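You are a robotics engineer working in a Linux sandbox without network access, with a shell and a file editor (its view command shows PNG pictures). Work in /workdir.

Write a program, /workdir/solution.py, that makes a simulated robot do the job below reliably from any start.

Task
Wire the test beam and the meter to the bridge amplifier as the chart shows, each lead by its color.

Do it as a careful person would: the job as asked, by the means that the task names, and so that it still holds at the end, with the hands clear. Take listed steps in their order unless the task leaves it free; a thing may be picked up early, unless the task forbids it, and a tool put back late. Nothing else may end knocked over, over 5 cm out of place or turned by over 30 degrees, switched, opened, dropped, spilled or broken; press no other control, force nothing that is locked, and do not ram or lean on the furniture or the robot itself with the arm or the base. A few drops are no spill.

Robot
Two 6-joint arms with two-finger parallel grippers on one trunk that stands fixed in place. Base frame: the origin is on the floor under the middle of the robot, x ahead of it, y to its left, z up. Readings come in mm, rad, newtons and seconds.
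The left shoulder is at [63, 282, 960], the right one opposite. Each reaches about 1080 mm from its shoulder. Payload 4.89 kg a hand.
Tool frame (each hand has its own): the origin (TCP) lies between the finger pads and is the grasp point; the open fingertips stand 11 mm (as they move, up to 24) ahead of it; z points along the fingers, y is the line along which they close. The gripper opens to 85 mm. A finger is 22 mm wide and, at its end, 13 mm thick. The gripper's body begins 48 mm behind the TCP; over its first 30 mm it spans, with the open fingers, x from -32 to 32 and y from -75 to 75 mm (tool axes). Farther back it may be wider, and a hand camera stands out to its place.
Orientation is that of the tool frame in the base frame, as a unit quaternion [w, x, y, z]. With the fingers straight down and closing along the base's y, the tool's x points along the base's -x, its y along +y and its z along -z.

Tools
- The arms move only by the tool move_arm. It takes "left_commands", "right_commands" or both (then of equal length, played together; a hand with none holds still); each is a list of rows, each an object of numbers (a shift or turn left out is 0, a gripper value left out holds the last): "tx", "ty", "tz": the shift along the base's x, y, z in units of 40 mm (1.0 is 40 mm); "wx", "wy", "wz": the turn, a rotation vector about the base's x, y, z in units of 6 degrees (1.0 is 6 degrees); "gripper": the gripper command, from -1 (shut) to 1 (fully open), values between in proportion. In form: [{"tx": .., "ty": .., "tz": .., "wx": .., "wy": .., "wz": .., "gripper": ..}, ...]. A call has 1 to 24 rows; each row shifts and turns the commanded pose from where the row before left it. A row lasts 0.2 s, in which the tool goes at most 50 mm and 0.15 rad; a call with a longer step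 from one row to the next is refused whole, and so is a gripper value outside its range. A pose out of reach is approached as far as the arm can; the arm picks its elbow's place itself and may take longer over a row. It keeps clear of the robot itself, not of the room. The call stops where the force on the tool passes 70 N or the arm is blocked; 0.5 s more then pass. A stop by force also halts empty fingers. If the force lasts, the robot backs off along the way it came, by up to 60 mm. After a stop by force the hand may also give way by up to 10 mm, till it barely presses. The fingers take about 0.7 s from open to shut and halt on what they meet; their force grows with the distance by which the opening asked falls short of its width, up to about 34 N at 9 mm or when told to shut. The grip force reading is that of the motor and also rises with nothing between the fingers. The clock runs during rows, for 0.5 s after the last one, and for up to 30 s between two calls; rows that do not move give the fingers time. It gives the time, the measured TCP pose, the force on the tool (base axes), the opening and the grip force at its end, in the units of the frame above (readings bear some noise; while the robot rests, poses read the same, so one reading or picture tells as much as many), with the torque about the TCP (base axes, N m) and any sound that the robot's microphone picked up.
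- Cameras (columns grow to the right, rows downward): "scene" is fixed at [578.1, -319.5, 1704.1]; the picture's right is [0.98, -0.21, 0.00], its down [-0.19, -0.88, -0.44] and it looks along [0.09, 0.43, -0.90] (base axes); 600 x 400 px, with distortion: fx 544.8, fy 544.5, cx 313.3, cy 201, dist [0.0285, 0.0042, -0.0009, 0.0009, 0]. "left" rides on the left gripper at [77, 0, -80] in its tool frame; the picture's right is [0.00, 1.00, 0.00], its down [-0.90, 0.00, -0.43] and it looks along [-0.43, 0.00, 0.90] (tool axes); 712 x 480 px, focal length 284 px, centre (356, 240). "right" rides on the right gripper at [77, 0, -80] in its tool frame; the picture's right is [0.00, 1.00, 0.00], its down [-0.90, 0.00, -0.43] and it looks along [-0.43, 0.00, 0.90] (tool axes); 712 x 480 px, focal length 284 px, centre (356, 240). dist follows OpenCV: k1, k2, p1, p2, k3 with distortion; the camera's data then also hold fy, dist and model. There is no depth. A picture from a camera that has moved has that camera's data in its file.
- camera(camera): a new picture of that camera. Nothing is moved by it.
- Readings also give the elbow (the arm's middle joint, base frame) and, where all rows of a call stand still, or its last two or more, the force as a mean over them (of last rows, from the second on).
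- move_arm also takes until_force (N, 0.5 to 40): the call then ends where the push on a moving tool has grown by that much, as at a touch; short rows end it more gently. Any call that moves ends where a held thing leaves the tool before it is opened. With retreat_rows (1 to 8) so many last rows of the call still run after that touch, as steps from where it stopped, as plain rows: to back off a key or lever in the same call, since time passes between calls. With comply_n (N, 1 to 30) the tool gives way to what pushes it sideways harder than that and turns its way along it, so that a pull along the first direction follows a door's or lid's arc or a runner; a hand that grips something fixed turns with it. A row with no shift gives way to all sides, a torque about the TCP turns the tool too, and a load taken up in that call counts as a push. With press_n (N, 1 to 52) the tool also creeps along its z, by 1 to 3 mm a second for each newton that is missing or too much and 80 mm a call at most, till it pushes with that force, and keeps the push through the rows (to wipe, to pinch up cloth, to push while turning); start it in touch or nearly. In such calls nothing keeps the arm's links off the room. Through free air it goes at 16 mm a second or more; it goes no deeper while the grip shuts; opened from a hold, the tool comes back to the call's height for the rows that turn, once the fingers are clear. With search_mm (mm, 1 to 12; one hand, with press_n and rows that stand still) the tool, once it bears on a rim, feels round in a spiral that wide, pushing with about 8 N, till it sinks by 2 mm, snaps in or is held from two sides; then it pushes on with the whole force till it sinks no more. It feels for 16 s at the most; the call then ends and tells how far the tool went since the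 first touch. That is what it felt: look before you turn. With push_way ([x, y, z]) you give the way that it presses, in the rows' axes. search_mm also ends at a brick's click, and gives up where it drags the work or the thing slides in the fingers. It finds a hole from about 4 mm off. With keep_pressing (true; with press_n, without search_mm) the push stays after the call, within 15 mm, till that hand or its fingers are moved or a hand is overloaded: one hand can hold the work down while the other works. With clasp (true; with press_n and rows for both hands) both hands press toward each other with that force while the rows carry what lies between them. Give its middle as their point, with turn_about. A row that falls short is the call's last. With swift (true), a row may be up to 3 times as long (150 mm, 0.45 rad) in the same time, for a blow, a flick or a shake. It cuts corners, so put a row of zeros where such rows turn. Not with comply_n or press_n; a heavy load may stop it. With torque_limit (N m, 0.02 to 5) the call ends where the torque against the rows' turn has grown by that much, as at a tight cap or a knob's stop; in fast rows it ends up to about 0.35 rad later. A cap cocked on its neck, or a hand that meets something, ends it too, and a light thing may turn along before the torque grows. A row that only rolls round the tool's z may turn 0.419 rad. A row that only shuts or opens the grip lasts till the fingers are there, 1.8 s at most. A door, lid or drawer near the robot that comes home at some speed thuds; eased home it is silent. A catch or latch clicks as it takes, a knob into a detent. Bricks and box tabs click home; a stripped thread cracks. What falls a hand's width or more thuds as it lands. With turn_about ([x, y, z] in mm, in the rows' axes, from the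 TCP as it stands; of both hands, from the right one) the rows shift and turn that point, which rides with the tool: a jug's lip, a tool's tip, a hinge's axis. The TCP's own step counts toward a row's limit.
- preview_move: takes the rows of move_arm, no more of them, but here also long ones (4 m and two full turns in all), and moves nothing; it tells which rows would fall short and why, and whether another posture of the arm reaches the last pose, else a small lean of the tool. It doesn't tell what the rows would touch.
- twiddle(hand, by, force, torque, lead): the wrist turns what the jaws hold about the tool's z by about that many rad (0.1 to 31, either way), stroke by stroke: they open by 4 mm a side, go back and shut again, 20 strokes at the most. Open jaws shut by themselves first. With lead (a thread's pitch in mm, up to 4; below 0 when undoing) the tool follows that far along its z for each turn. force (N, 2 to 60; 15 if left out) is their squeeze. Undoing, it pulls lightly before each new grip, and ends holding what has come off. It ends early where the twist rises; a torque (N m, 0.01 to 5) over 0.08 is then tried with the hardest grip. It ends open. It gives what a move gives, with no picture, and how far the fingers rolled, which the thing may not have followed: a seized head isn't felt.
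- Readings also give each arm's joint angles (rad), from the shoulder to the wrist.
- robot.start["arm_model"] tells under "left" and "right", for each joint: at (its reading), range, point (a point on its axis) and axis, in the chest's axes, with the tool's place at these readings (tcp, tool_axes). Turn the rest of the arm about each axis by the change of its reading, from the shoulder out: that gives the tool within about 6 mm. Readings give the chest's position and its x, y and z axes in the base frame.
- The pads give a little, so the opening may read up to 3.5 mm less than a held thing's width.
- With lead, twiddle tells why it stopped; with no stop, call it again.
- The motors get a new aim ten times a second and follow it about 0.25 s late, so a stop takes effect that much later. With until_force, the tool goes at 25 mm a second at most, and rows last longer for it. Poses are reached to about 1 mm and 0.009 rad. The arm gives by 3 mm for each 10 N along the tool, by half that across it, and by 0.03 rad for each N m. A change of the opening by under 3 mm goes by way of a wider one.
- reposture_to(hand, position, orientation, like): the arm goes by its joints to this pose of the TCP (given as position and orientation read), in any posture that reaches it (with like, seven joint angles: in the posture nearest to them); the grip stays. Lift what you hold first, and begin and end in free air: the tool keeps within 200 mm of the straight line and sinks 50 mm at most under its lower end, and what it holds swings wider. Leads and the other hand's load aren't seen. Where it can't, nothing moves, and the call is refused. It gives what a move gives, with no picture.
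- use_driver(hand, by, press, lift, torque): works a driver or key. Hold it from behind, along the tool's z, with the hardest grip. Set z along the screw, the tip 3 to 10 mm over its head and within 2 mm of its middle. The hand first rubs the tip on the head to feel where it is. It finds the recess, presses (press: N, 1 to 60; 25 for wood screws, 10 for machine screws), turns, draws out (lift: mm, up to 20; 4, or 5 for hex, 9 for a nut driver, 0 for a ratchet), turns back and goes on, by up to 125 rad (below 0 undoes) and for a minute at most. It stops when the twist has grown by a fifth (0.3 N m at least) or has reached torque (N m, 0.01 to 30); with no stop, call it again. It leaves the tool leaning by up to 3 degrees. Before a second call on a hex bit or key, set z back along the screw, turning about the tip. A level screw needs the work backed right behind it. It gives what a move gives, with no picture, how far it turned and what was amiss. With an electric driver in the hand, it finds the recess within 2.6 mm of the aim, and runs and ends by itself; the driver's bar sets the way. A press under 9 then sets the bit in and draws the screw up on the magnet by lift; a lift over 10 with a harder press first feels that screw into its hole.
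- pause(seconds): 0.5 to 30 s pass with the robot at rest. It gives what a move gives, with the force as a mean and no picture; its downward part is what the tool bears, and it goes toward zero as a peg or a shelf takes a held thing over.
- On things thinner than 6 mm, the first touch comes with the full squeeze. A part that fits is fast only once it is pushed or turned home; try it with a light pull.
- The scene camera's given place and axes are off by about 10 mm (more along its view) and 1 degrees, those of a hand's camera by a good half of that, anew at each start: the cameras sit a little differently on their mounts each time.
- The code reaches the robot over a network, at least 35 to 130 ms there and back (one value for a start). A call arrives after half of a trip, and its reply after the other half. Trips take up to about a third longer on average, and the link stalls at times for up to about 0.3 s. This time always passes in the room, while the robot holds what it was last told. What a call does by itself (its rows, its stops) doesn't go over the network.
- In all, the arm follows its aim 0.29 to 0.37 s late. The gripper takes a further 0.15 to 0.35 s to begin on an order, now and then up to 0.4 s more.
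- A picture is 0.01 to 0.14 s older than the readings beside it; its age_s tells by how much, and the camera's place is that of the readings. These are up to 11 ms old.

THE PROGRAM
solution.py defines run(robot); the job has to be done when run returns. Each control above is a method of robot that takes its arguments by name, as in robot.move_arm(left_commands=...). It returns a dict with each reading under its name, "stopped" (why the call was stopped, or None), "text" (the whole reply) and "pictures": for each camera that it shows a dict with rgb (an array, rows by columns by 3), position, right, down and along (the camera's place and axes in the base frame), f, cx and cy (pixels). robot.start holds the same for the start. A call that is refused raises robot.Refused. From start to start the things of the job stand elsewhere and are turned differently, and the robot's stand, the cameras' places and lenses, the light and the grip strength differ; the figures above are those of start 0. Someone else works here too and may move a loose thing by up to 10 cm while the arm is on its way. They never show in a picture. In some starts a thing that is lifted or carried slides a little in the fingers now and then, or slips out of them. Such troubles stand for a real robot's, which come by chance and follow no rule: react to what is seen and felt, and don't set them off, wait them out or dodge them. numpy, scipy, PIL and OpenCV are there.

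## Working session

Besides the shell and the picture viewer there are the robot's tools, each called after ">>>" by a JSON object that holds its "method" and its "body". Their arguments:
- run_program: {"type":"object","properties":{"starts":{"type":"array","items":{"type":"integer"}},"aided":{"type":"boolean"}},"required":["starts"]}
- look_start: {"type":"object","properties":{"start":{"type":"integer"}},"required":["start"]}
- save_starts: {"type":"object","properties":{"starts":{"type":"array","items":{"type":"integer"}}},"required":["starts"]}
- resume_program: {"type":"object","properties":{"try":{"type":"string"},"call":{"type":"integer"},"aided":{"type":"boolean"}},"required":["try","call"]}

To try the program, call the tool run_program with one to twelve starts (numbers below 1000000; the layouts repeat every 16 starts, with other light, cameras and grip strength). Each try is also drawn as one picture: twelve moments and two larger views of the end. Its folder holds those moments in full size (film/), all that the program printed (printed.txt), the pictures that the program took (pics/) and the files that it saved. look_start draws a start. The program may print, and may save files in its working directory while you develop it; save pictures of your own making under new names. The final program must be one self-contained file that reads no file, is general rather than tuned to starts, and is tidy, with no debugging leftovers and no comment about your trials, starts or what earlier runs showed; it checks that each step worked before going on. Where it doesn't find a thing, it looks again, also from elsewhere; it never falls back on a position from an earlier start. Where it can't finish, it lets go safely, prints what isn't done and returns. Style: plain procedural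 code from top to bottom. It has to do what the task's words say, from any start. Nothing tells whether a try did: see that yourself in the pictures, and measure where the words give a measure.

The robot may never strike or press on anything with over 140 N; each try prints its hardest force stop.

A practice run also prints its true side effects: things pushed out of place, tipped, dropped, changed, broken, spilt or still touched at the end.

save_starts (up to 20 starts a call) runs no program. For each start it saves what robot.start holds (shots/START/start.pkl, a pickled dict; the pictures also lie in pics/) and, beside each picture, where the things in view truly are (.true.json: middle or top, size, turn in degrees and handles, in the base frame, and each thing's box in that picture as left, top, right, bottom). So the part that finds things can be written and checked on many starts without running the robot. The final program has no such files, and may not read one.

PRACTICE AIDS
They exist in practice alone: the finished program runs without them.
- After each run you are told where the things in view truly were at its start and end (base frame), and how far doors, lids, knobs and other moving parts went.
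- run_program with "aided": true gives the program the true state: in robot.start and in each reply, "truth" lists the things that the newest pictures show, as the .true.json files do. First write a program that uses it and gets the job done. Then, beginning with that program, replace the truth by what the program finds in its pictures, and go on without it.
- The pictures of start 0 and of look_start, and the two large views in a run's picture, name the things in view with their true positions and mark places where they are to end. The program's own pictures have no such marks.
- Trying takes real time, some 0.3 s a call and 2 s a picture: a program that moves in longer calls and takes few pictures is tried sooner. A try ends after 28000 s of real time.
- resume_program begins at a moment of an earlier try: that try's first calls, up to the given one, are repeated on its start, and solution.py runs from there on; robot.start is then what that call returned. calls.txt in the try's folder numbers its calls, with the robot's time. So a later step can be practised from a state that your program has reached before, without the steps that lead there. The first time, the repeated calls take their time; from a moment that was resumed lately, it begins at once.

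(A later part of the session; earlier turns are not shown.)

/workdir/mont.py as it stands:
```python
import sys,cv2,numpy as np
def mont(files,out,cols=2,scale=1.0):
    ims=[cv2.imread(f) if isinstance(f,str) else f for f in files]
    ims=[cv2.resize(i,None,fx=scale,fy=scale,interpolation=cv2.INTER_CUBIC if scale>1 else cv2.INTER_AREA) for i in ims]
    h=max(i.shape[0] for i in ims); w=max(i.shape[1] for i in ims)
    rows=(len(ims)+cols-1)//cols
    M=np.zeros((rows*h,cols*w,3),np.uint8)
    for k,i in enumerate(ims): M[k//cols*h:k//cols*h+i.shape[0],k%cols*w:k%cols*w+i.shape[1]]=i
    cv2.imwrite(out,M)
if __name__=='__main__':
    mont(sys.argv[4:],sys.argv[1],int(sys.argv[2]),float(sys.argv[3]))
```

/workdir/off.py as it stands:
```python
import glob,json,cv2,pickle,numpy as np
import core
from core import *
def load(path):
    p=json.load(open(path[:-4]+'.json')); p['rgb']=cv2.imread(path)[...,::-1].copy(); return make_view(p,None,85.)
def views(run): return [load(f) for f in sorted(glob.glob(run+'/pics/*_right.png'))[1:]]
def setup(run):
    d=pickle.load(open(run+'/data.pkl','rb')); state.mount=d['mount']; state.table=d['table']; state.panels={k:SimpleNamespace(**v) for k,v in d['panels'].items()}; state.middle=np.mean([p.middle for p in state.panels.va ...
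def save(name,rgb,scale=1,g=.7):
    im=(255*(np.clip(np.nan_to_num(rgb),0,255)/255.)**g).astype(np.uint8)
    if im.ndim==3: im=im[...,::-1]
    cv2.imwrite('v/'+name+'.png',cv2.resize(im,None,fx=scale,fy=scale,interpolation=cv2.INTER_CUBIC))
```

>>> {"method": "run_program", "body": {"starts": [1,3,6,9,11,12], "aided": true}}

```text
start 1: the program ran to its end; ended at 468 s after 348 calls; force stops 0; side effects: none; picture: runs/010_start1/film.png
truly, at the start (base frame, mm): red lead middle [555.0, -129.0, 744.0]; red plug middle [558.0, -13.0, 746.0], turned -19.0 degrees; red plug middle [625.0, -36.0, 746.0], turned -19.0 degrees; black lead middle [477.0, -106.0, 743.0]; black plug middle [392.0, -28.0, 746.0], turned 30.0 degrees; black plug middle [453.0, 9.0, 746.0], turned 27.0 degrees; green lead middle [788.0, -92.0, 743.0]; green plug middle [735.0, 11.0, 746.0], turned 9.0 degrees; green plug middle [805.0, 23.0, 746.0], turned 9.0 degrees; blue lead middle [612.0, -83.0, 743.0]; blue plug middle [609.0, 34.0, 746.0], turned -18.0 degrees; blue plug middle [678.0, 12.0, 746.0], turned -18.0 degrees; yellow lead middle [885.0, -30.0, 743.0]; yellow plug middle [842.0, 10.0, 746.0], turned -8.0 degrees; wiring chart middle [650.0, 340.0, 873.0], turned 10.0 degrees
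truly, at the end (base frame, mm): red lead middle [547.0, -5.0, 759.0]; red plug middle [467.0, 97.0, 785.0], turned 0.0 degrees; red plug middle [636.0, 96.0, 785.0], turned 0.0 degrees; black lead middle [552.0, 5.0, 771.0]; black plug middle [431.0, 97.0, 785.0], turned 0.0 degrees; black plug middle [672.0, 97.0, 785.0], turned 0.0 degrees; green lead middle [623.0, -6.0, 762.0]; green plug middle [539.0, 97.0, 785.0], turned 0.0 degrees; green plug middle [708.0, 96.0, 785.0], turned 0.0 degrees; blue lead middle [533.0, 7.0, 754.0]; blue plug middle [650.0, 51.0, 747.0], turned -74.0 degrees; blue plug middle [503.0, 97.0, 785.0], turned 0.0 degrees; yellow lead middle [835.0, 7.0, 755.0]; yellow plug middle [780.0, 96.0, 785.0], turned 0.0 degrees; wiring chart middle [650.0, 340.0, 873.0], turned 10.0 degrees
.00)
c173 t229 v37 height [0.00 -0.01 0.20] -9.95 0.77
c178 t236 v37 touch 0.39
c182 t240 v38 seen -0.90 side 0.78 tip -2.33 edges 0.74 [-1.34 0.00 21.9]
c185 t243 v39 seen -0.27 side 1.19 tip -4.33 edges 0.65 [-1.34 0.00 21.9]
c189 t249 v40 seen -0.49 side 1.15 tip 0.00 edges 0.64 [-1.34 0.00 21.9]
c195 t257 v40 snap 15.6 [0.30 -13.7 2.00]
c195 t257 v40 home [1.02 -0.07 0.67] 0 0
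c202 t266 v41 pair green (amplifier [789.5 18.6 745.8] 24.6)
c205 t271 v42 grasp ([789.6 18.3 745.8] 24.6 0.90) (15 24.6 run_up 5.00 31.0)
c208 t276 v43 height [0.02 -0.04 -0.20] -8.47 0.79
c213 t284 v43 touch 0.49
c217 t287 v44 seen -1.17 side 0.94 tip -3.13 edges 0.78 [-1.82 -0.00 23.2]
c222 t293 v45 seen -0.68 side 1.22 tip -3.53 edges 0.75 [-1.82 -0.00 23.2]
c226 t299 v46 seen -0.00 side 0.77 tip -4.33 edges 0.63 [-1.82 -0.00 23.2]
c232 t307 v46 snap 13.7 [1.10 -8.60 0.10]
c232 t307 v46 home [1.01 -2.25 0.30] 0 0
c239 t316 v47 pair black (amplifier [456.6 1.03 745.8] 117.3)
c242 t321 v48 grasp ([456.3 1.49 745.8] 117.3 0.93) (15 117.3 run_up 70.0 96.0)
c245 t325 v49 height [0.05 0.04 -0.20] -4.10 0.89
c251 t337 v49 touch 3.49
c255 t340 v50 seen 0.14 side 0.84 tip -2.33 edges 0.80 [-1.40 0.00 25.6]
c260 t349 v51 seen 0.14 side 0.61 tip -3.13 edges 0.98 [-1.40 0.00 25.6]
c264 t356 v52 seen 5.50 side 0.53 tip 29.4 edges 0.64 [-1.40 0.00 25.6]
c271 t365 v52 snap 16.3 [1.40 -13.0 -0.10]
c271 t365 v52 home [1.11 0.67 0.62] 0 0
c278 t374 v53 pair black (beam [416.7 -36.4 745.8] 171.2)
c281 t380 v54 grasp ([416.1 -35.7 745.8] 170.7 0.92) (15 170.7 run_up 0.00 0.00)
c284 t385 v55 height [-0.00 0.09 -0.52] -4.40 0.88
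c289 t392 v55 touch 0.59
c293 t396 v56 seen -1.17 side -0.22 tip -2.33 edges 0.93 [-1.10 0.00 21.9]
c296 t399 v57 seen -0.76 side -0.19 tip -3.13 edges 0.98 [-1.10 0.00 21.9]
c300 t405 v58 seen 1.17 side 1.18 tip 15.7 edges 0.62 [-1.10 0.00 21.9]
c306 t414 v58 snap 16.3 [-0.70 -9.30 0.70]
c306 t414 v58 home [1.42 0.38 0.57] 0 0
c313 t423 v59 pair yellow (amplifier [839.4 2.22 745.8] 81.7)
c316 t428 v60 grasp ([840.0 1.99 745.8] 82.2 0.95) (15 82.2 run_up 0.00 0.00)
c319 t432 v61 height [-0.04 0.03 -0.20] -6.73 0.80
c324 t440 v61 touch 0.49
c328 t444 v62 seen -1.43 side 0.56 tip 0.00 edges 0.73 [-2.46 0.00 22.1]
c331 t446 v63 seen -0.62 side 0.79 tip -1.53 edges 0.66 [-2.46 0.00 22.1]
c335 t451 v64 seen -0.90 side 0.79 tip -1.60 edges 0.58 [-2.46 0.00 22.1]
c341 t459 v64 snap 14.7 [-1.90 -9.20 1.70]
c341 t459 v64 home [1.21 -1.15 0.10] 0 0
Not done: [('blue', 'amplifier')]

start 3: the program ran to its end; ended at 440 s after 328 calls; force stops 0; side effects: none; picture: runs/010_start3/film.png
truly, at the start (base frame, mm): red lead middle [466.0, -216.0, 743.0]; red plug middle [440.0, -102.0, 746.0], turned -5.0 degrees; red plug middle [511.0, -109.0, 746.0], turned -5.0 degrees; black lead middle [314.0, -247.0, 743.0]; black plug middle [305.0, -131.0, 746.0], turned -14.0 degrees; black plug middle [375.0, -148.0, 746.0], turned -14.0 degrees; green lead middle [711.0, -199.0, 743.0]; green plug middle [681.0, -87.0, 746.0], turned -3.0 degrees; green plug middle [753.0, -90.0, 746.0], turned -3.0 degrees; blue lead middle [600.0, -262.0, 742.0]; blue plug middle [580.0, -148.0, 746.0], turned -8.0 degrees; blue plug middle [651.0, -158.0, 746.0], turned -8.0 degrees; yellow lead middle [840.0, -161.0, 743.0]; yellow plug middle [821.0, -89.0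, 746.0], turned -4.0 degrees; wiring chart middle [573.0, 206.0, 873.0], turned -6.0 degrees
truly, at the end (base frame, mm): red lead middle [491.0, -150.0, 763.0]; red plug middle [417.0, -54.0, 785.0], turned 0.0 degrees; red plug middle [586.0, -53.0, 785.0], turned 0.0 degrees; black lead middle [501.0, -143.0, 765.0]; black plug middle [381.0, -54.0, 785.0], turned 0.0 degrees; black plug middle [622.0, -53.0, 785.0], turned 0.0 degrees; green lead middle [711.0, -199.0, 743.0]; green plug middle [681.0, -87.0, 746.0], turned -3.0 degrees; green plug middle [753.0, -90.0, 746.0], turned -3.0 degrees; blue lead middle [572.0, -143.0, 764.0]; blue plug middle [453.0, -54.0, 785.0], turned 0.0 degrees; blue plug middle [694.0, -53.0, 785.0], turned 0.0 degrees; yellow lead middle [781.0, -141.0, 753.0]; yellow plug middle [730.0, -53.0, 785.0], turned 0.0 degrees; wiring chart middle [559.0, 288.0, 873.0], turned -23.0 degrees
.31 tip -2.33 edges 0.75 [-1.95 -0.00 21.3]
c169 t222 v32 seen -0.90 side -0.16 tip 0.00 edges 0.79 [-1.95 -0.00 21.3]
c176 t231 v32 snap 16.8 [-0.90 -13.4 2.30]
c176 t231 v32 home [-0.87 0.99 -0.08] 0 0
c183 t241 v33 pair green (beam [681.3 -93.9 746.3] 86.7)
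c186 t246 v34 grasp ([681.3 -93.9 746.3] 86.9 0.75) None
c189 t249 v35 pair green (beam [681.5 -94.3 746.3] 87.2)
c192 t254 v36 grasp ([681.2 -94.1 746.3] 86.9 0.72) None
c195 t258 v37 pair green (beam [681.3 -94.1 746.3] 86.3)
c198 t263 v38 grasp ([681.2 -93.8 746.3] 86.3 0.72) None
c201 t266 v39 pair green (beam [681.3 -93.9 746.3] 86.7)
c204 t271 v40 grasp ([681.3 -93.8 746.3] 86.9 0.73) None
c207 t274 v41 pair green (beam [681.3 -94.5 746.3] 86.7)
c210 t279 v42 grasp ([681.1 -93.7 746.3] 86.9 0.75) None
c213 t283 v43 pair black (amplifier [374.2 -155.4 746.3] 76.1)
c216 t288 v44 grasp ([373.6 -155.2 746.3] 76.4 0.93) (15 76.4 run_up 0.00 0.00)
c219 t292 v45 height [-0.26 0.09 -0.67] -4.99 0.90
c224 t299 v45 touch 0.14
c228 t303 v46 seen -0.62 side -0.66 tip -3.13 edges 0.81 [-1.55 0.00 21.4]
c231 t306 v47 seen -0.49 side -0.56 tip -2.33 edges 0.61 [-1.55 0.00 21.4]
c235 t312 v48 seen -0.62 side -0.61 tip -2.33 edges 0.70 [-1.55 0.00 21.4]
c242 t322 v48 snap 15.6 [-0.90 -13.8 0.40]
c242 t322 v48 home [-0.37 -0.18 0.42] 0 0
c249 t331 v49 pair black (beam [345.4 259.9 746.3] -75.5)
c252 t338 v50 grasp None None
c255 t343 v51 pair black (beam [353.1 -142.2 746.3] 163.6)
c258 t349 v52 grasp ([352.2 -141.8 746.3] 163.6 0.93) (15 163.6 run_up 0.00 0.00)
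c261 t354 v53 height [-0.03 -0.02 -0.83] -4.40 0.86
c266 t361 v53 touch 0.04
c270 t365 v54 seen -0.76 side -0.06 tip -0.80 edges 0.87 [-1.47 0.00 22.0]
c273 t368 v55 seen -0.62 side -0.22 tip -0.73 edges 0.90 [-1.47 0.00 22.0]
c277 t373 v56 seen 2.07 side -0.66 tip 13.3 edges 0.52 [-1.47 0.00 22.0]
c282 t380 v56 snap 13.8 [-0.70 -9.70 0.50]
c282 t380 v56 home [-0.38 -2.04 0.27] 0 0
c289 t390 v57 pair yellow (amplifier [821.1 -96.2 746.3] 85.2)
c292 t395 v58 grasp ([821.5 -96.7 746.3] 85.8 0.94) (15 85.8 run_up 5.00 31.0)
c295 t398 v59 height [-0.06 -0.02 0.67] -4.99 0.78
c301 t407 v59 touch 0.14
c305 t410 v60 seen -0.76 side -0.39 tip 0.00 edges 0.65 [-1.30 -0.00 21.9]
c310 t416 v61 seen -0.90 side -0.50 tip -1.53 edges 0.69 [-1.30 -0.00 21.9]
c314 t422 v62 seen -0.90 side -0.19 tip -0.80 edges 0.67 [-1.30 -0.00 21.9]
c321 t431 v62 snap 16.2 [-1.30 -12.6 0.30]
c321 t431 v62 home [-0.97 0.44 0.32] 0 0
Not done: [('green', 'beam'), ('green', 'amplifier')]

start 6: the program ran to its end; ended at 480 s after 368 calls; force stops 0; side effects: none; picture: runs/010_start6/film.png
truly, at the start (base frame, mm): red lead middle [579.0, -250.0, 742.0]; red plug middle [521.0, -149.0, 746.0], turned 12.0 degrees; red plug middle [590.0, -135.0, 746.0], turned 13.0 degrees; black lead middle [345.0, -192.0, 743.0]; black plug middle [340.0, -76.0, 746.0], turned -16.0 degrees; black plug middle [409.0, -95.0, 746.0], turned -15.0 degrees; green lead middle [766.0, -180.0, 743.0]; green plug middle [676.0, -106.0, 746.0], turned 33.0 degrees; green plug middle [736.0, -68.0, 746.0], turned 33.0 degrees; blue lead middle [587.0, -181.0, 743.0]; blue plug middle [526.0, -82.0, 746.0], turned 13.0 degrees; blue plug middle [596.0, -65.0, 746.0], turned 13.0 degrees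; yellow lead middle [865.0, -105.0, 743.0]; yellow plug middle [819.0, -42.0, 746.0], turned 2.0 degrees; wiring chart middle [561.0, 237.0, 873.0], turned -12.0 degrees
truly, at the end (base frame, mm): red lead middle [487.0, -101.0, 767.0]; red plug middle [417.0, -4.0, 785.0], turned 0.0 degrees; red plug middle [586.0, -3.0, 785.0], turned 0.0 degrees; black lead middle [502.0, -94.0, 767.0]; black plug middle [381.0, -3.0, 785.0], turned 0.0 degrees; black plug middle [622.0, -3.0, 785.0], turned 0.0 degrees; green lead middle [573.0, -105.0, 761.0]; green plug middle [489.0, -4.0, 785.0], turned 0.0 degrees; green plug middle [658.0, -3.0, 785.0], turned 0.0 degrees; blue lead middle [574.0, -90.0, 761.0]; blue plug middle [453.0, -3.0, 785.0], turned 0.0 degrees; blue plug middle [694.0, -3.0, 785.0], turned 1.0 degrees; yellow lead middle [797.0, -92.0, 755.0]; yellow plug middle [730.0, -3.0, 785.0], turned 0.0 degrees; wiring chart middle [561.0, 237.0, 873.0], turned -12.0 degrees
t248 v35 height [0.05 0.04 -0.04] -8.52 0.81
c195 t257 v35 touch -0.00
c199 t260 v36 seen -0.62 side -0.81 tip -1.53 edges 0.72 [-2.48 0.00 21.6]
c204 t266 v37 seen -0.62 side -0.59 tip -1.53 edges 0.64 [-2.48 0.00 21.6]
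c208 t272 v38 seen -0.13 side -0.51 tip 0.80 edges 0.64 [-2.48 0.00 21.6]
c214 t280 v38 snap 14.9 [-1.00 -9.00 0.50]
c214 t280 v38 home [-0.47 -0.99 -0.07] 0 0
c221 t288 v39 pair green (amplifier [727.2 -70.4 746.2] 32.8)
c224 t293 v40 grasp ([727.8 -70.0 746.2] 32.8 0.92) (15 47.8 run_up 10.0 36.0)
c227 t297 v41 height [0.00 0.02 -0.20] -4.40 0.79
c233 t306 v41 touch -0.40
c237 t309 v42 seen -0.62 side -0.02 tip 0.00 edges 0.77 [-1.90 -0.00 22.3]
c242 t316 v43 seen -0.48 side -0.00 tip -0.80 edges 0.74 [-1.90 -0.00 22.3]
c246 t321 v44 seen -0.76 side -0.58 tip -0.80 edges 0.69 [-1.90 -0.00 22.3]
c253 t330 v44 snap 16.7 [-1.60 -13.6 0.00]
c253 t330 v44 home [-0.70 0.98 -0.63] 0 0
c260 t339 v45 pair black (amplifier [407.2 -103.0 746.2] 74.7)
c263 t344 v46 grasp ([407.0 -102.4 746.2] 74.4 0.95) (15 74.4 run_up 15.0 41.0)
c266 t347 v47 height [-0.10 0.16 -1.53] -3.50 0.91
c272 t356 v47 touch 0.20
c276 t360 v48 seen -0.76 side 0.06 tip -1.60 edges 0.81 [-1.91 0.00 22.0]
c281 t366 v49 seen -0.76 side -0.56 tip -1.53 edges 0.84 [-1.91 0.00 22.0]
c285 t372 v50 seen -1.03 side -0.49 tip -2.33 edges 0.76 [-1.91 0.00 22.0]
c291 t381 v50 snap 16.1 [-2.00 -12.2 0.50]
c291 t381 v50 home [-0.50 0.19 0.46] 0 0
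c298 t390 v51 pair black (beam [361.9 -83.6 746.2] 157.2)
c301 t395 v52 grasp ([361.7 -82.9 746.2] 157.2 0.93) (15 157.2 run_up 0.00 0.00)
c304 t400 v53 height [-0.04 -0.06 -0.66] -3.50 0.88
c309 t408 v53 touch 0.10
c313 t411 v54 seen -0.62 side -0.54 tip -1.53 edges 0.86 [-1.15 0.00 22.1]
c316 t414 v55 seen -0.62 side -0.50 tip -0.80 edges 0.91 [-1.15 0.00 22.1]
c320 t420 v56 seen -0.62 side -0.94 tip -2.33 edges 0.61 [-1.15 0.00 22.1]
c326 t428 v56 snap 15.1 [-1.00 -9.40 1.10]
c326 t428 v56 home [-0.17 -0.73 0.03] 0 0
c333 t436 v57 pair yellow (amplifier [818.5 -49.8 746.2] 92.2)
c336 t441 v58 grasp ([819.6 -49.3 746.2] 92.2 0.93) (15 92.2 run_up 0.00 0.00)
c339 t444 v59 height [0.27 0.02 -0.19] -3.85 0.81
c344 t452 v59 touch 0.20
c348 t455 v60 seen -1.17 side -0.50 tip 1.53 edges 0.75 [-2.81 0.00 22.0]
c351 t458 v61 seen -0.76 side -0.47 tip 2.33 edges 0.65 [-2.81 0.00 22.0]
c355 t463 v62 seen -0.35 side -0.63 tip 1.53 edges 0.62 [-2.81 0.00 22.0]
c361 t471 v62 snap 16.3 [-1.20 -12.1 -0.50]
c361 t471 v62 home [-0.50 0.51 0.56] 0 0
Not done: []

start 9: the program ran to its end; ended at 491 s after 362 calls; force stops 0; side effects: none; picture: runs/010_start9/film.png
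truly, at the start (base frame, mm): red lead middle [558.0, -93.0, 743.0]; red plug middle [589.0, 15.0, 746.0], turned -37.0 degrees; red plug middle [649.0, -17.0, 746.0], turned -31.0 degrees; black lead middle [464.0, -60.0, 743.0]; black plug middle [424.0, 48.0, 746.0], turned 4.0 degrees; black plug middle [494.0, 53.0, 746.0], turned 3.0 degrees; green lead middle [799.0, -76.0, 743.0]; green plug middle [826.0, 37.0, 746.0], turned -33.0 degrees; green plug middle [896.0, -6.0, 746.0], turned -36.0 degrees; blue lead middle [731.0, -137.0, 742.0]; blue plug middle [673.0, -25.0, 746.0], turned 11.0 degrees; blue plug middle [839.0, -56.0, 746.0], turned -56.0 degrees; yellow lead middle [987.0, -25.0, 743.0]; yellow plug middle [939.0, 24.0, 746.0], turned 1.0 degrees; wiring chart middle [767.0, 377.0, 873.0], turned -2.0 degrees
truly, at the end (base frame, mm): red lead middle [649.0, -5.0, 760.0]; red plug middle [567.0, 96.0, 785.0], turned 0.0 degrees; red plug middle [736.0, 97.0, 785.0], turned 0.0 degrees; black lead middle [652.0, 6.0, 771.0]; black plug middle [531.0, 97.0, 785.0], turned 0.0 degrees; black plug middle [772.0, 97.0, 785.0], turned 0.0 degrees; green lead middle [721.0, -5.0, 763.0]; green plug middle [639.0, 97.0, 785.0], turned 0.0 degrees; green plug middle [808.0, 97.0, 785.0], turned 0.0 degrees; blue lead middle [731.0, 17.0, 766.0]; blue plug middle [603.0, 96.0, 785.0], turned 1.0 degrees; blue plug middle [844.0, 96.0, 785.0], turned 0.0 degrees; yellow lead middle [934.0, 8.0, 755.0]; yellow plug middle [880.0, 96.0, 785.0], turned 0.0 degrees; wiring chart middle [767.0, 377.0, 873.0], turned -2.0 degrees
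 58.2 run_up 70.0 96.0)
c187 t249 v35 height [0.08 0.24 -1.51] -2.35 0.60
c193 t261 v35 touch -0.31
c197 t265 v36 seen -1.57 side 0.03 tip -1.53 edges 0.55 [-2.47 -0.00 21.6]
c202 t274 v37 seen -0.13 side 0.89 tip -1.60 edges 0.71 [-2.47 -0.00 21.6]
c206 t279 v38 seen 0.41 side 0.84 tip 2.33 edges 0.67 [-2.47 -0.00 21.6]
c213 t288 v38 snap 15.8 [2.10 -13.1 0.70]
c213 t288 v38 home [0.40 -0.00 -0.60] 0 0
c220 t298 v39 pair green (amplifier [878.9 -14.5 746.5] 19.6)
c223 t302 v40 grasp ([879.1 -14.1 746.5] 19.6 0.92) (15 19.6 run_up 30.0 56.0)
c226 t307 v41 height [0.53 -0.04 -1.91] -3.30 0.86
c231 t316 v41 touch -0.21
c235 t320 v42 seen -0.76 side 0.18 tip -1.60 edges 0.88 [-0.69 0.00 21.7]
c240 t327 v43 seen -0.62 side 0.39 tip -2.33 edges 0.82 [-0.69 0.00 21.7]
c244 t333 v44 seen -0.27 side 0.41 tip -0.80 edges 0.69 [-0.69 0.00 21.7]
c250 t341 v44 snap 15.4 [-0.60 -9.30 0.60]
c250 t341 v44 home [0.49 -0.38 -0.03] 0 0
c257 t350 v45 pair black (amplifier [495.1 45.2 746.5] 93.1)
c260 t357 v46 grasp ([494.1 45.6 746.5] 92.8 0.91) (15 92.8 run_up 0.00 0.00)
c263 t360 v47 height [0.09 0.13 -1.69] -1.15 0.96
c268 t368 v47 touch -0.51
c272 t371 v48 seen -0.41 side 0.53 tip 0.80 edges 0.87 [-1.56 -0.00 21.5]
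c275 t374 v49 seen -0.41 side 0.57 tip 1.53 edges 0.93 [-1.56 -0.00 21.5]
c279 t381 v50 seen -0.62 side 0.50 tip 0.00 edges 0.71 [-1.56 -0.00 21.5]
c285 t389 v50 snap 16.4 [-1.10 -10.9 0.20]
c285 t389 v50 home [0.69 0.52 -0.73] 0 0
c292 t398 v51 pair black (beam [497.1 20.8 746.5] 156.6)
c295 t404 v52 grasp ([496.5 21.0 746.5] 156.0 0.91) (15 156.0 run_up 0.00 0.00)
c298 t409 v53 height [-0.02 -0.01 -0.51] -2.95 0.94
c303 t417 v53 touch -0.31
c307 t420 v54 seen 0.00 side 0.03 tip -1.53 edges 0.78 [-2.10 -0.00 22.2]
c310 t423 v55 seen -0.41 side -0.48 tip 0.00 edges 0.90 [-2.10 -0.00 22.2]
c314 t429 v56 seen 1.86 side 0.09 tip 13.3 edges 0.51 [-2.10 -0.00 22.2]
c320 t437 v56 snap 16.2 [0.50 -12.9 1.90]
c320 t437 v56 home [0.70 0.34 -0.19] 0 0
c327 t446 v57 pair yellow (amplifier [938.1 16.0 746.5] 90.8)
c330 t451 v58 grasp ([938.2 16.5 746.5] 90.4 0.98) (24 75.4 run_up 0.00 0.00)
c333 t454 v59 height [0.53 0.70 -1.99] 0.00 0.85
c338 t462 v59 touch -0.57
c342 t466 v60 seen -0.00 side 0.18 tip 1.53 edges 0.77 [1.74 0.00 22.1]
c345 t469 v61 seen 0.90 side 0.50 tip 1.53 edges 0.66 [1.74 0.00 22.1]
c349 t473 v62 seen 1.03 side 1.03 tip 3.53 edges 0.64 [1.74 0.00 22.1]
c355 t482 v62 snap 14.2 [0.00 -8.50 -0.60]
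c355 t482 v62 home [0.50 -1.71 -0.78] 0 0
Not done: []

start 11: the program ran to its end; ended at 648 s after 460 calls; force stops 0; side effects: none; picture: runs/010_start11/film.png
truly, at the start (base frame, mm): red lead middle [590.0, -72.0, 743.0]; red plug middle [568.0, 43.0, 746.0], turned -3.0 degrees; red plug middle [638.0, 31.0, 746.0], turned -11.0 degrees; black lead middle [478.0, -68.0, 743.0]; black plug middle [458.0, 45.0, 746.0], turned -4.0 degrees; black plug middle [528.0, 39.0, 746.0], turned -10.0 degrees; green lead middle [736.0, -97.0, 743.0]; green plug middle [736.0, 19.0, 746.0], turned -18.0 degrees; green plug middle [804.0, -3.0, 746.0], turned -18.0 degrees; blue lead middle [640.0, -62.0, 743.0]; blue plug middle [604.0, 49.0, 746.0], turned 0.0 degrees; blue plug middle [676.0, 49.0, 746.0], turned 0.0 degrees; yellow lead middle [887.0, -28.0, 743.0]; yellow plug middle [842.0, 16.0, 746.0], turned -4.0 degrees; wiring chart middle [621.0, 335.0, 873.0], turned -1.0 degrees
truly, at the end (base frame, mm): red lead middle [559.0, -5.0, 759.0]; red plug middle [467.0, 96.0, 785.0], turned 1.0 degrees; red plug middle [636.0, 96.0, 785.0], turned 0.0 degrees; black lead middle [476.0, 8.0, 757.0]; black plug middle [436.0, 79.0, 746.0], turned 5.0 degrees; black plug middle [431.0, 97.0, 785.0], turned -1.0 degrees; green lead middle [691.0, -20.0, 742.0]; green plug middle [751.0, 89.0, 746.0], turned -50.0 degrees; green plug middle [807.0, 6.0, 746.0], turned -56.0 degrees; blue lead middle [547.0, -27.0, 756.0]; blue plug middle [503.0, 96.0, 785.0], turned 0.0 degrees; blue plug middle [685.0, 27.0, 747.0], turned -50.0 degrees; yellow lead middle [835.0, 8.0, 755.0]; yellow plug middle [780.0, 97.0, 785.0],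 turned 0.0 degrees; wiring chart middle [621.0, 335.0, 873.0], turned -1.0 degrees
am [731.3 80.0 746.4] 49.8)
c273 t374 v50 grasp ([731.4 80.4 746.4] 49.8 0.92) (24 79.8 run_up 70.0 96.0)
c276 t377 v51 height [-0.16 0.20 -0.97] -1.15 0.68
c283 t389 v51 touch 4.05
c285 t392 v51 gap 0.00
c291 t402 v52 pair green (beam [741.5 84.0 746.4] 38.6)
c294 t407 v53 grasp ([742.0 84.6 746.4] 38.4 0.92) (32 83.3 run_up 60.0 86.0)
c297 t411 v54 height [-0.05 0.12 -0.66] -1.15 0.58
c304 t423 v54 touch 6.29
c310 t432 v55 pair black (beam [527.2 30.4 746.4] 79.5)
c313 t437 v56 grasp ([526.6 31.0 746.4] 79.6 0.87) (15 79.6 run_up 0.00 0.00)
c316 t440 v57 height [-0.26 0.11 -0.82] -2.35 0.71
c320 t446 v57 touch 3.00
c324 t450 v58 seen 1.03 side 0.09 tip 0.80 edges 0.82 [-0.71 -0.00 25.2]
c327 t453 v59 seen 3.36 side -0.28 tip 17.7 edges 0.80 [-0.71 -0.00 25.2]
c331 t458 v60 seen 1.78 side 0.01 tip 7.47 edges 0.65 [-0.71 -0.00 25.2]
c338 t467 v60 snap 15.0 [-2.00 -17.5 1.90]
c338 t467 v60 home [-0.09 -0.53 -0.27] 0 0
c345 t476 v61 pair black (amplifier [453.3 39.7 746.4] 73.8)
c348 t482 v62 grasp ([452.3 40.4 746.4] 72.0 0.84) (15 87.0 run_up 65.0 91.0)
c351 t485 v63 height [0.06 -0.02 -0.04] -2.95 0.75
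c358 t497 v63 touch 5.60
c360 t500 v63 gap 0.10
c366 t510 v64 pair black (amplifier [437.4 69.0 746.4] -83.4)
c369 t516 v65 grasp None None
c372 t520 v66 pair black (amplifier [437.7 68.7 746.4] -84.0)
c375 t526 v67 grasp None None
c378 t531 v68 pair black (amplifier [437.5 68.8 746.4] -84.6)
c381 t536 v69 grasp None None
c384 t540 v70 pair yellow (amplifier [841.5 7.81 746.4] 85.2)
c387 t546 v71 grasp ([841.5 7.99 746.4] 85.8 0.95) (15 85.8 run_up 35.0 61.0)
c390 t549 v72 height [-0.02 -0.03 0.20] -5.59 0.80
c396 t559 v72 touch 8.00
c402 t567 v73 pair yellow (amplifier [841.6 7.98 746.4] 85.8)
c405 t572 v74 grasp ([841.6 7.98 746.4] 85.8 0.95) (15 85.8 run_up 30.0 56.0)
c408 t576 v75 height [-0.08 -0.02 0.20] -5.59 0.80
c417 t589 v75 touch None
c423 t598 v76 pair yellow (amplifier [840.8 7.57 746.4] 85.8)
c426 t603 v77 grasp ([841.5 8.22 746.4] 85.8 0.95) (15 85.8 run_up 25.0 51.0)
c429 t606 v78 height [0.02 -0.06 0.35] -4.99 0.80
c434 t615 v78 touch 0.00
c438 t618 v79 seen -0.76 side -0.13 tip 0.00 edges 0.78 [-1.25 0.00 21.8]
c443 t625 v80 seen -0.35 side -0.03 tip -2.33 edges 0.72 [-1.25 0.00 21.8]
c447 t630 v81 seen -0.48 side 0.06 tip 1.60 edges 0.68 [-1.25 0.00 21.8]
c453 t639 v81 snap 15.8 [-4.90 -12.1 0.50]
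c453 t639 v81 home [-0.05 -0.00 0.08] 0 0
Not done: [('blue', 'amplifier'), ('green', 'beam'), ('green', 'amplifier'), ('black', 'amplifier')]

start 12: the program ran to its end; ended at 505 s after 391 calls; force stops 0; side effects: none; picture: runs/010_start12/film.png
truly, at the start (base frame, mm): red lead middle [612.0, -285.0, 742.0]; red plug middle [547.0, -188.0, 746.0], turned 16.0 degrees; red plug middle [615.0, -169.0, 746.0], turned 16.0 degrees; black lead middle [385.0, -174.0, 743.0]; black plug middle [416.0, -62.0, 746.0], turned -33.0 degrees; black plug middle [476.0, -101.0, 746.0], turned -33.0 degrees; green lead middle [730.0, -240.0, 747.0]; green plug middle [695.0, -117.0, 746.0], turned -6.0 degrees; green plug middle [825.0, -155.0, 747.0], turned 158.0 degrees; blue lead middle [782.0, -234.0, 743.0]; blue plug middle [733.0, -132.0, 746.0], turned 3.0 degrees; blue plug middle [800.0, -117.0, 747.0], turned 10.0 degrees; yellow lead middle [922.0, -178.0, 743.0]; yellow plug middle [863.0, -135.0, 746.0], turned 0.0 degrees; wiring chart middle [667.0, 171.0, 873.0], turned -4.0 degrees
truly, at the end (base frame, mm): red lead middle [602.0, -154.0, 758.0]; red plug middle [517.0, -54.0, 785.0], turned 0.0 degrees; red plug middle [686.0, -54.0, 785.0], turned 0.0 degrees; black lead middle [604.0, -144.0, 771.0]; black plug middle [481.0, -53.0, 785.0], turned 0.0 degrees; black plug middle [722.0, -53.0, 785.0], turned 0.0 degrees; green lead middle [671.0, -154.0, 767.0]; green plug middle [589.0, -53.0, 785.0], turned 0.0 degrees; green plug middle [758.0, -53.0, 785.0], turned 180.0 degrees; blue lead middle [674.0, -140.0, 765.0]; blue plug middle [553.0, -53.0, 785.0], turned 0.0 degrees; blue plug middle [794.0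, -53.0, 785.0], turned 0.0 degrees; yellow lead middle [885.0, -143.0, 756.0]; yellow plug middle [830.0, -54.0, 785.0], turned 0.0 degrees; wiring chart middle [667.0, 171.0, 873.0], turned -4.0 degrees
.65 0.00 22.0]
c210 t268 v38 snap 16.5 [-1.40 -12.7 1.00]
c210 t268 v38 home [0.52 0.76 0.05] 0 0
c217 t277 v39 pair green (amplifier [813.8 -166.0 746.1] 33.4)
c220 t282 v40 grasp ([813.7 -165.9 746.1] 33.4 0.93) (15 33.4 run_up 70.0 96.0)
c223 t285 v41 height [-0.07 0.15 -0.66] -6.14 0.80
c230 t298 v41 touch 0.22
c234 t301 v42 seen -1.03 side 0.03 tip -1.53 edges 0.79 [-1.82 0.00 22.0]
c239 t310 v43 seen -1.03 side -0.17 tip -2.33 edges 0.75 [-1.82 0.00 22.0]
c243 t315 v44 seen -0.76 side 0.73 tip -2.33 edges 0.60 [-1.82 0.00 22.0]
c250 t324 v44 snap 15.5 [-0.90 -12.6 2.20]
c250 t324 v44 home [0.09 -0.31 0.30] 0 0
c257 t333 v45 pair black (amplifier [471.6 -108.3 746.1] 56.2)
c260 t338 v46 grasp ([470.7 -108.4 746.1] 56.7 0.90) (15 56.7 run_up 0.00 0.00)
c263 t342 v47 height [0.01 0.12 -1.53] -1.75 0.86
c268 t350 v47 touch 0.22
c272 t353 v48 seen -0.62 side 0.53 tip -0.80 edges 0.80 [-1.69 -0.00 21.3]
c275 t356 v49 seen -0.48 side 0.48 tip -3.13 edges 0.49 [-1.69 -0.00 21.3]
c279 t362 v50 seen 2.19 side 0.56 tip 19.2 edges 0.57 [-1.69 -0.00 21.3]
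c285 t370 v50 snap 15.6 [-1.70 -9.20 0.40]
c285 t370 v50 home [0.59 -0.21 0.30] 0 0
c292 t379 v51 pair black (beam [455.1 -88.8 746.1] 144.0)
c295 t384 v52 grasp ([454.3 -88.6 746.1] 144.0 0.93) (24 114.0 run_up 0.00 0.00)
c298 t388 v53 height [0.18 0.33 -0.82] -1.15 0.86
c303 t395 v53 touch -0.73
c307 t399 v54 seen 0.14 side 1.15 tip -0.80 edges 0.83 [2.32 0.00 22.6]
c319 t414 v55 pair black (beam [481.0 -158.5 746.1] 136.4)
c322 t420 v56 grasp ([479.9 -157.9 746.1] 136.4 0.92) (15 136.4 run_up 0.00 0.00)
c325 t424 v57 height [0.10 0.21 -1.13] -3.25 0.90
c331 t433 v57 touch 0.12
c335 t436 v58 seen -1.03 side 0.68 tip -1.60 edges 0.84 [-1.93 -0.00 22.0]
c338 t439 v59 seen -1.17 side 0.65 tip -0.80 edges 0.90 [-1.93 -0.00 22.0]
c342 t444 v60 seen 1.31 side -0.02 tip 15.7 edges 0.56 [-1.93 -0.00 22.0]
c348 t452 v60 snap 16.4 [3.50 -12.4 -0.60]
c348 t452 v60 home [0.12 0.73 0.95] 0 0
c355 t461 v61 pair yellow (amplifier [862.1 -143.7 746.1] 90.2)
c358 t466 v62 grasp ([862.2 -143.5 746.1] 90.4 0.94) (15 90.4 run_up 0.00 0.00)
c361 t469 v63 height [-0.01 0.04 -0.67] -5.59 0.81
c367 t478 v63 touch 0.12
c371 t482 v64 seen -1.17 side 0.50 tip -0.80 edges 0.77 [-1.65 -0.00 22.1]
c374 t484 v65 seen -0.62 side 0.50 tip -0.80 edges 0.68 [-1.65 -0.00 22.1]
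c378 t489 v66 seen -0.62 side 0.65 tip 2.33 edges 0.66 [-1.65 -0.00 22.1]
c384 t496 v66 snap 15.2 [-1.70 -9.20 0.30]
c384 t496 v66 home [0.69 -0.66 0.40] 0 0
Not done: []
```

```bash
cd /workdir && python3 - <<'EOF'
from off import *
from mont import mont
d=setup('runs/010_start3'); last=None
for i,e in enumerate(d['data']):
    for t in e['truth']:
        if 'chart' in t['name'] and t['centre']!=last: print(i,e['n'],t['centre'],t['yaw'],e['hand'][0]); last=t['centre']
import re
ims=[]
for run,k in (('010_start1',4),('010_start3',1),('010_start11',7)):
    d=setup('runs/'+run)
    idx=[int(re.search(r' v(\d+)',l).group(1)) for l in open('runs/'+run+'/printed.txt') if ' pair ' in l]
    idx={'010_start1':idx[:4],'010_start3':idx[4:5],'010_start11':idx[:4]+idx[6:7]+idx[12:13]+idx[-1:]}[run]
    for i in idx:
        im=d['data'][i]['pic']['rgb'][290::-1,660:60:-1,::-1].copy(); cv2.putText(im,run[4:]+' v%d'%i,(5,22),0,.7,(0,255,255),2); ims.append(im)
mont(ims,'v/m.png',3,1.05)
EOF
grep -v " seen \| height \| snap " runs/010_start11/printed.txt | head -36 | cut -c1-110
```

```text
1 8 [573.0, 206.0, 873.0] -6.0 [ 534.5 -178.3  891.4]
50 252 [559.0, 288.0, 873.0] -23.0 [344.8 323.4 884.4]
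50 sockets sighted, median miss 0.29 px
c32 t42 v9 pair red (beam [568.5 35.3 746.4] 87.9)
c35 t46 v10 grasp ([568.2 36.0 746.4] 87.2 0.92) (15 87.2 run_up 0.00 0.00)
c43 t58 v11 touch -0.20
c60 t77 v14 home [-0.19 -0.26 0.03] 0 0
c67 t86 v15 pair red (amplifier [637.0 25.3 746.4] 61.2)
c70 t90 v16 grasp ([637.1 25.7 746.4] 60.6 0.91) (15 60.6 run_up 0.00 26.0)
c78 t101 v17 touch -0.30
c97 t123 v20 home [-0.15 -1.15 -0.12] 0 0
c104 t132 v21 pair blue (beam [602.9 36.7 746.4] 85.8)
c107 t136 v22 grasp ([602.8 37.4 746.4] 85.8 0.92) (15 85.8 run_up 0.00 0.00)
c115 t148 v23 touch -0.30
c132 t167 v26 home [-0.29 -0.28 -0.17] 0 0
c139 t175 v27 pair blue (amplifier [674.0 44.1 746.4] 56.7)
c142 t180 v28 grasp ([673.9 44.4 746.4] 56.7 0.92) (24 56.7 run_up 0.00 0.00)
c149 t190 v29 touch 6.25
c155 t197 v30 pair blue (amplifier [674.0 43.9 746.4] 56.1)
c158 t202 v31 grasp ([673.8 44.2 746.4] 56.1 0.93) (24 56.1 run_up 0.00 0.00)
c170 t217 v33 pair blue (amplifier [673.7 43.9 746.4] 56.1)
c173 t222 v34 grasp ([674.1 44.6 746.4] 56.1 0.93) (32 101.2 run_up 0.00 0.00)
c181 t233 v35 touch -1.41
c197 t253 v37 pair blue (amplifier [746.5 1.18 746.4] 47.4)
c200 t257 v38 grasp ([746.5 1.64 746.4] 47.4 0.94) (15 47.4 run_up 45.0 71.0)
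c213 t277 v40 pair green (beam [733.5 20.5 746.4] 75.9)
c216 t282 v41 grasp ([733.8 21.2 746.4] 75.2 0.86) (15 75.2 run_up 70.0 96.0)
c225 t297 v42 touch 1.20
c227 t300 v42 gap 0.10
c233 t310 v43 pair green (beam [724.8 49.6 746.4] 79.6)
c236 t314 v44 grasp ([724.8 50.6 746.4] 79.0 0.81) (15 79.0 run_up 70.0 96.0)
c249 t336 v46 pair green (beam [722.2 64.9 746.4] 77.6)
c252 t341 v47 grasp ([722.3 66.1 746.4] 77.0 0.87) (15 77.0 run_up 70.0 96.0)
c262 t356 v48 touch 5.90
c264 t359 v48 gap 0.00
c270 t369 v49 pair green (beam [731.3 80.0 746.4] 49.8)
c273 t374 v50 grasp ([731.4 80.4 746.4] 49.8 0.92) (24 79.8 run_up 70.0 96.0)
c283 t389 v51 touch 4.05
```

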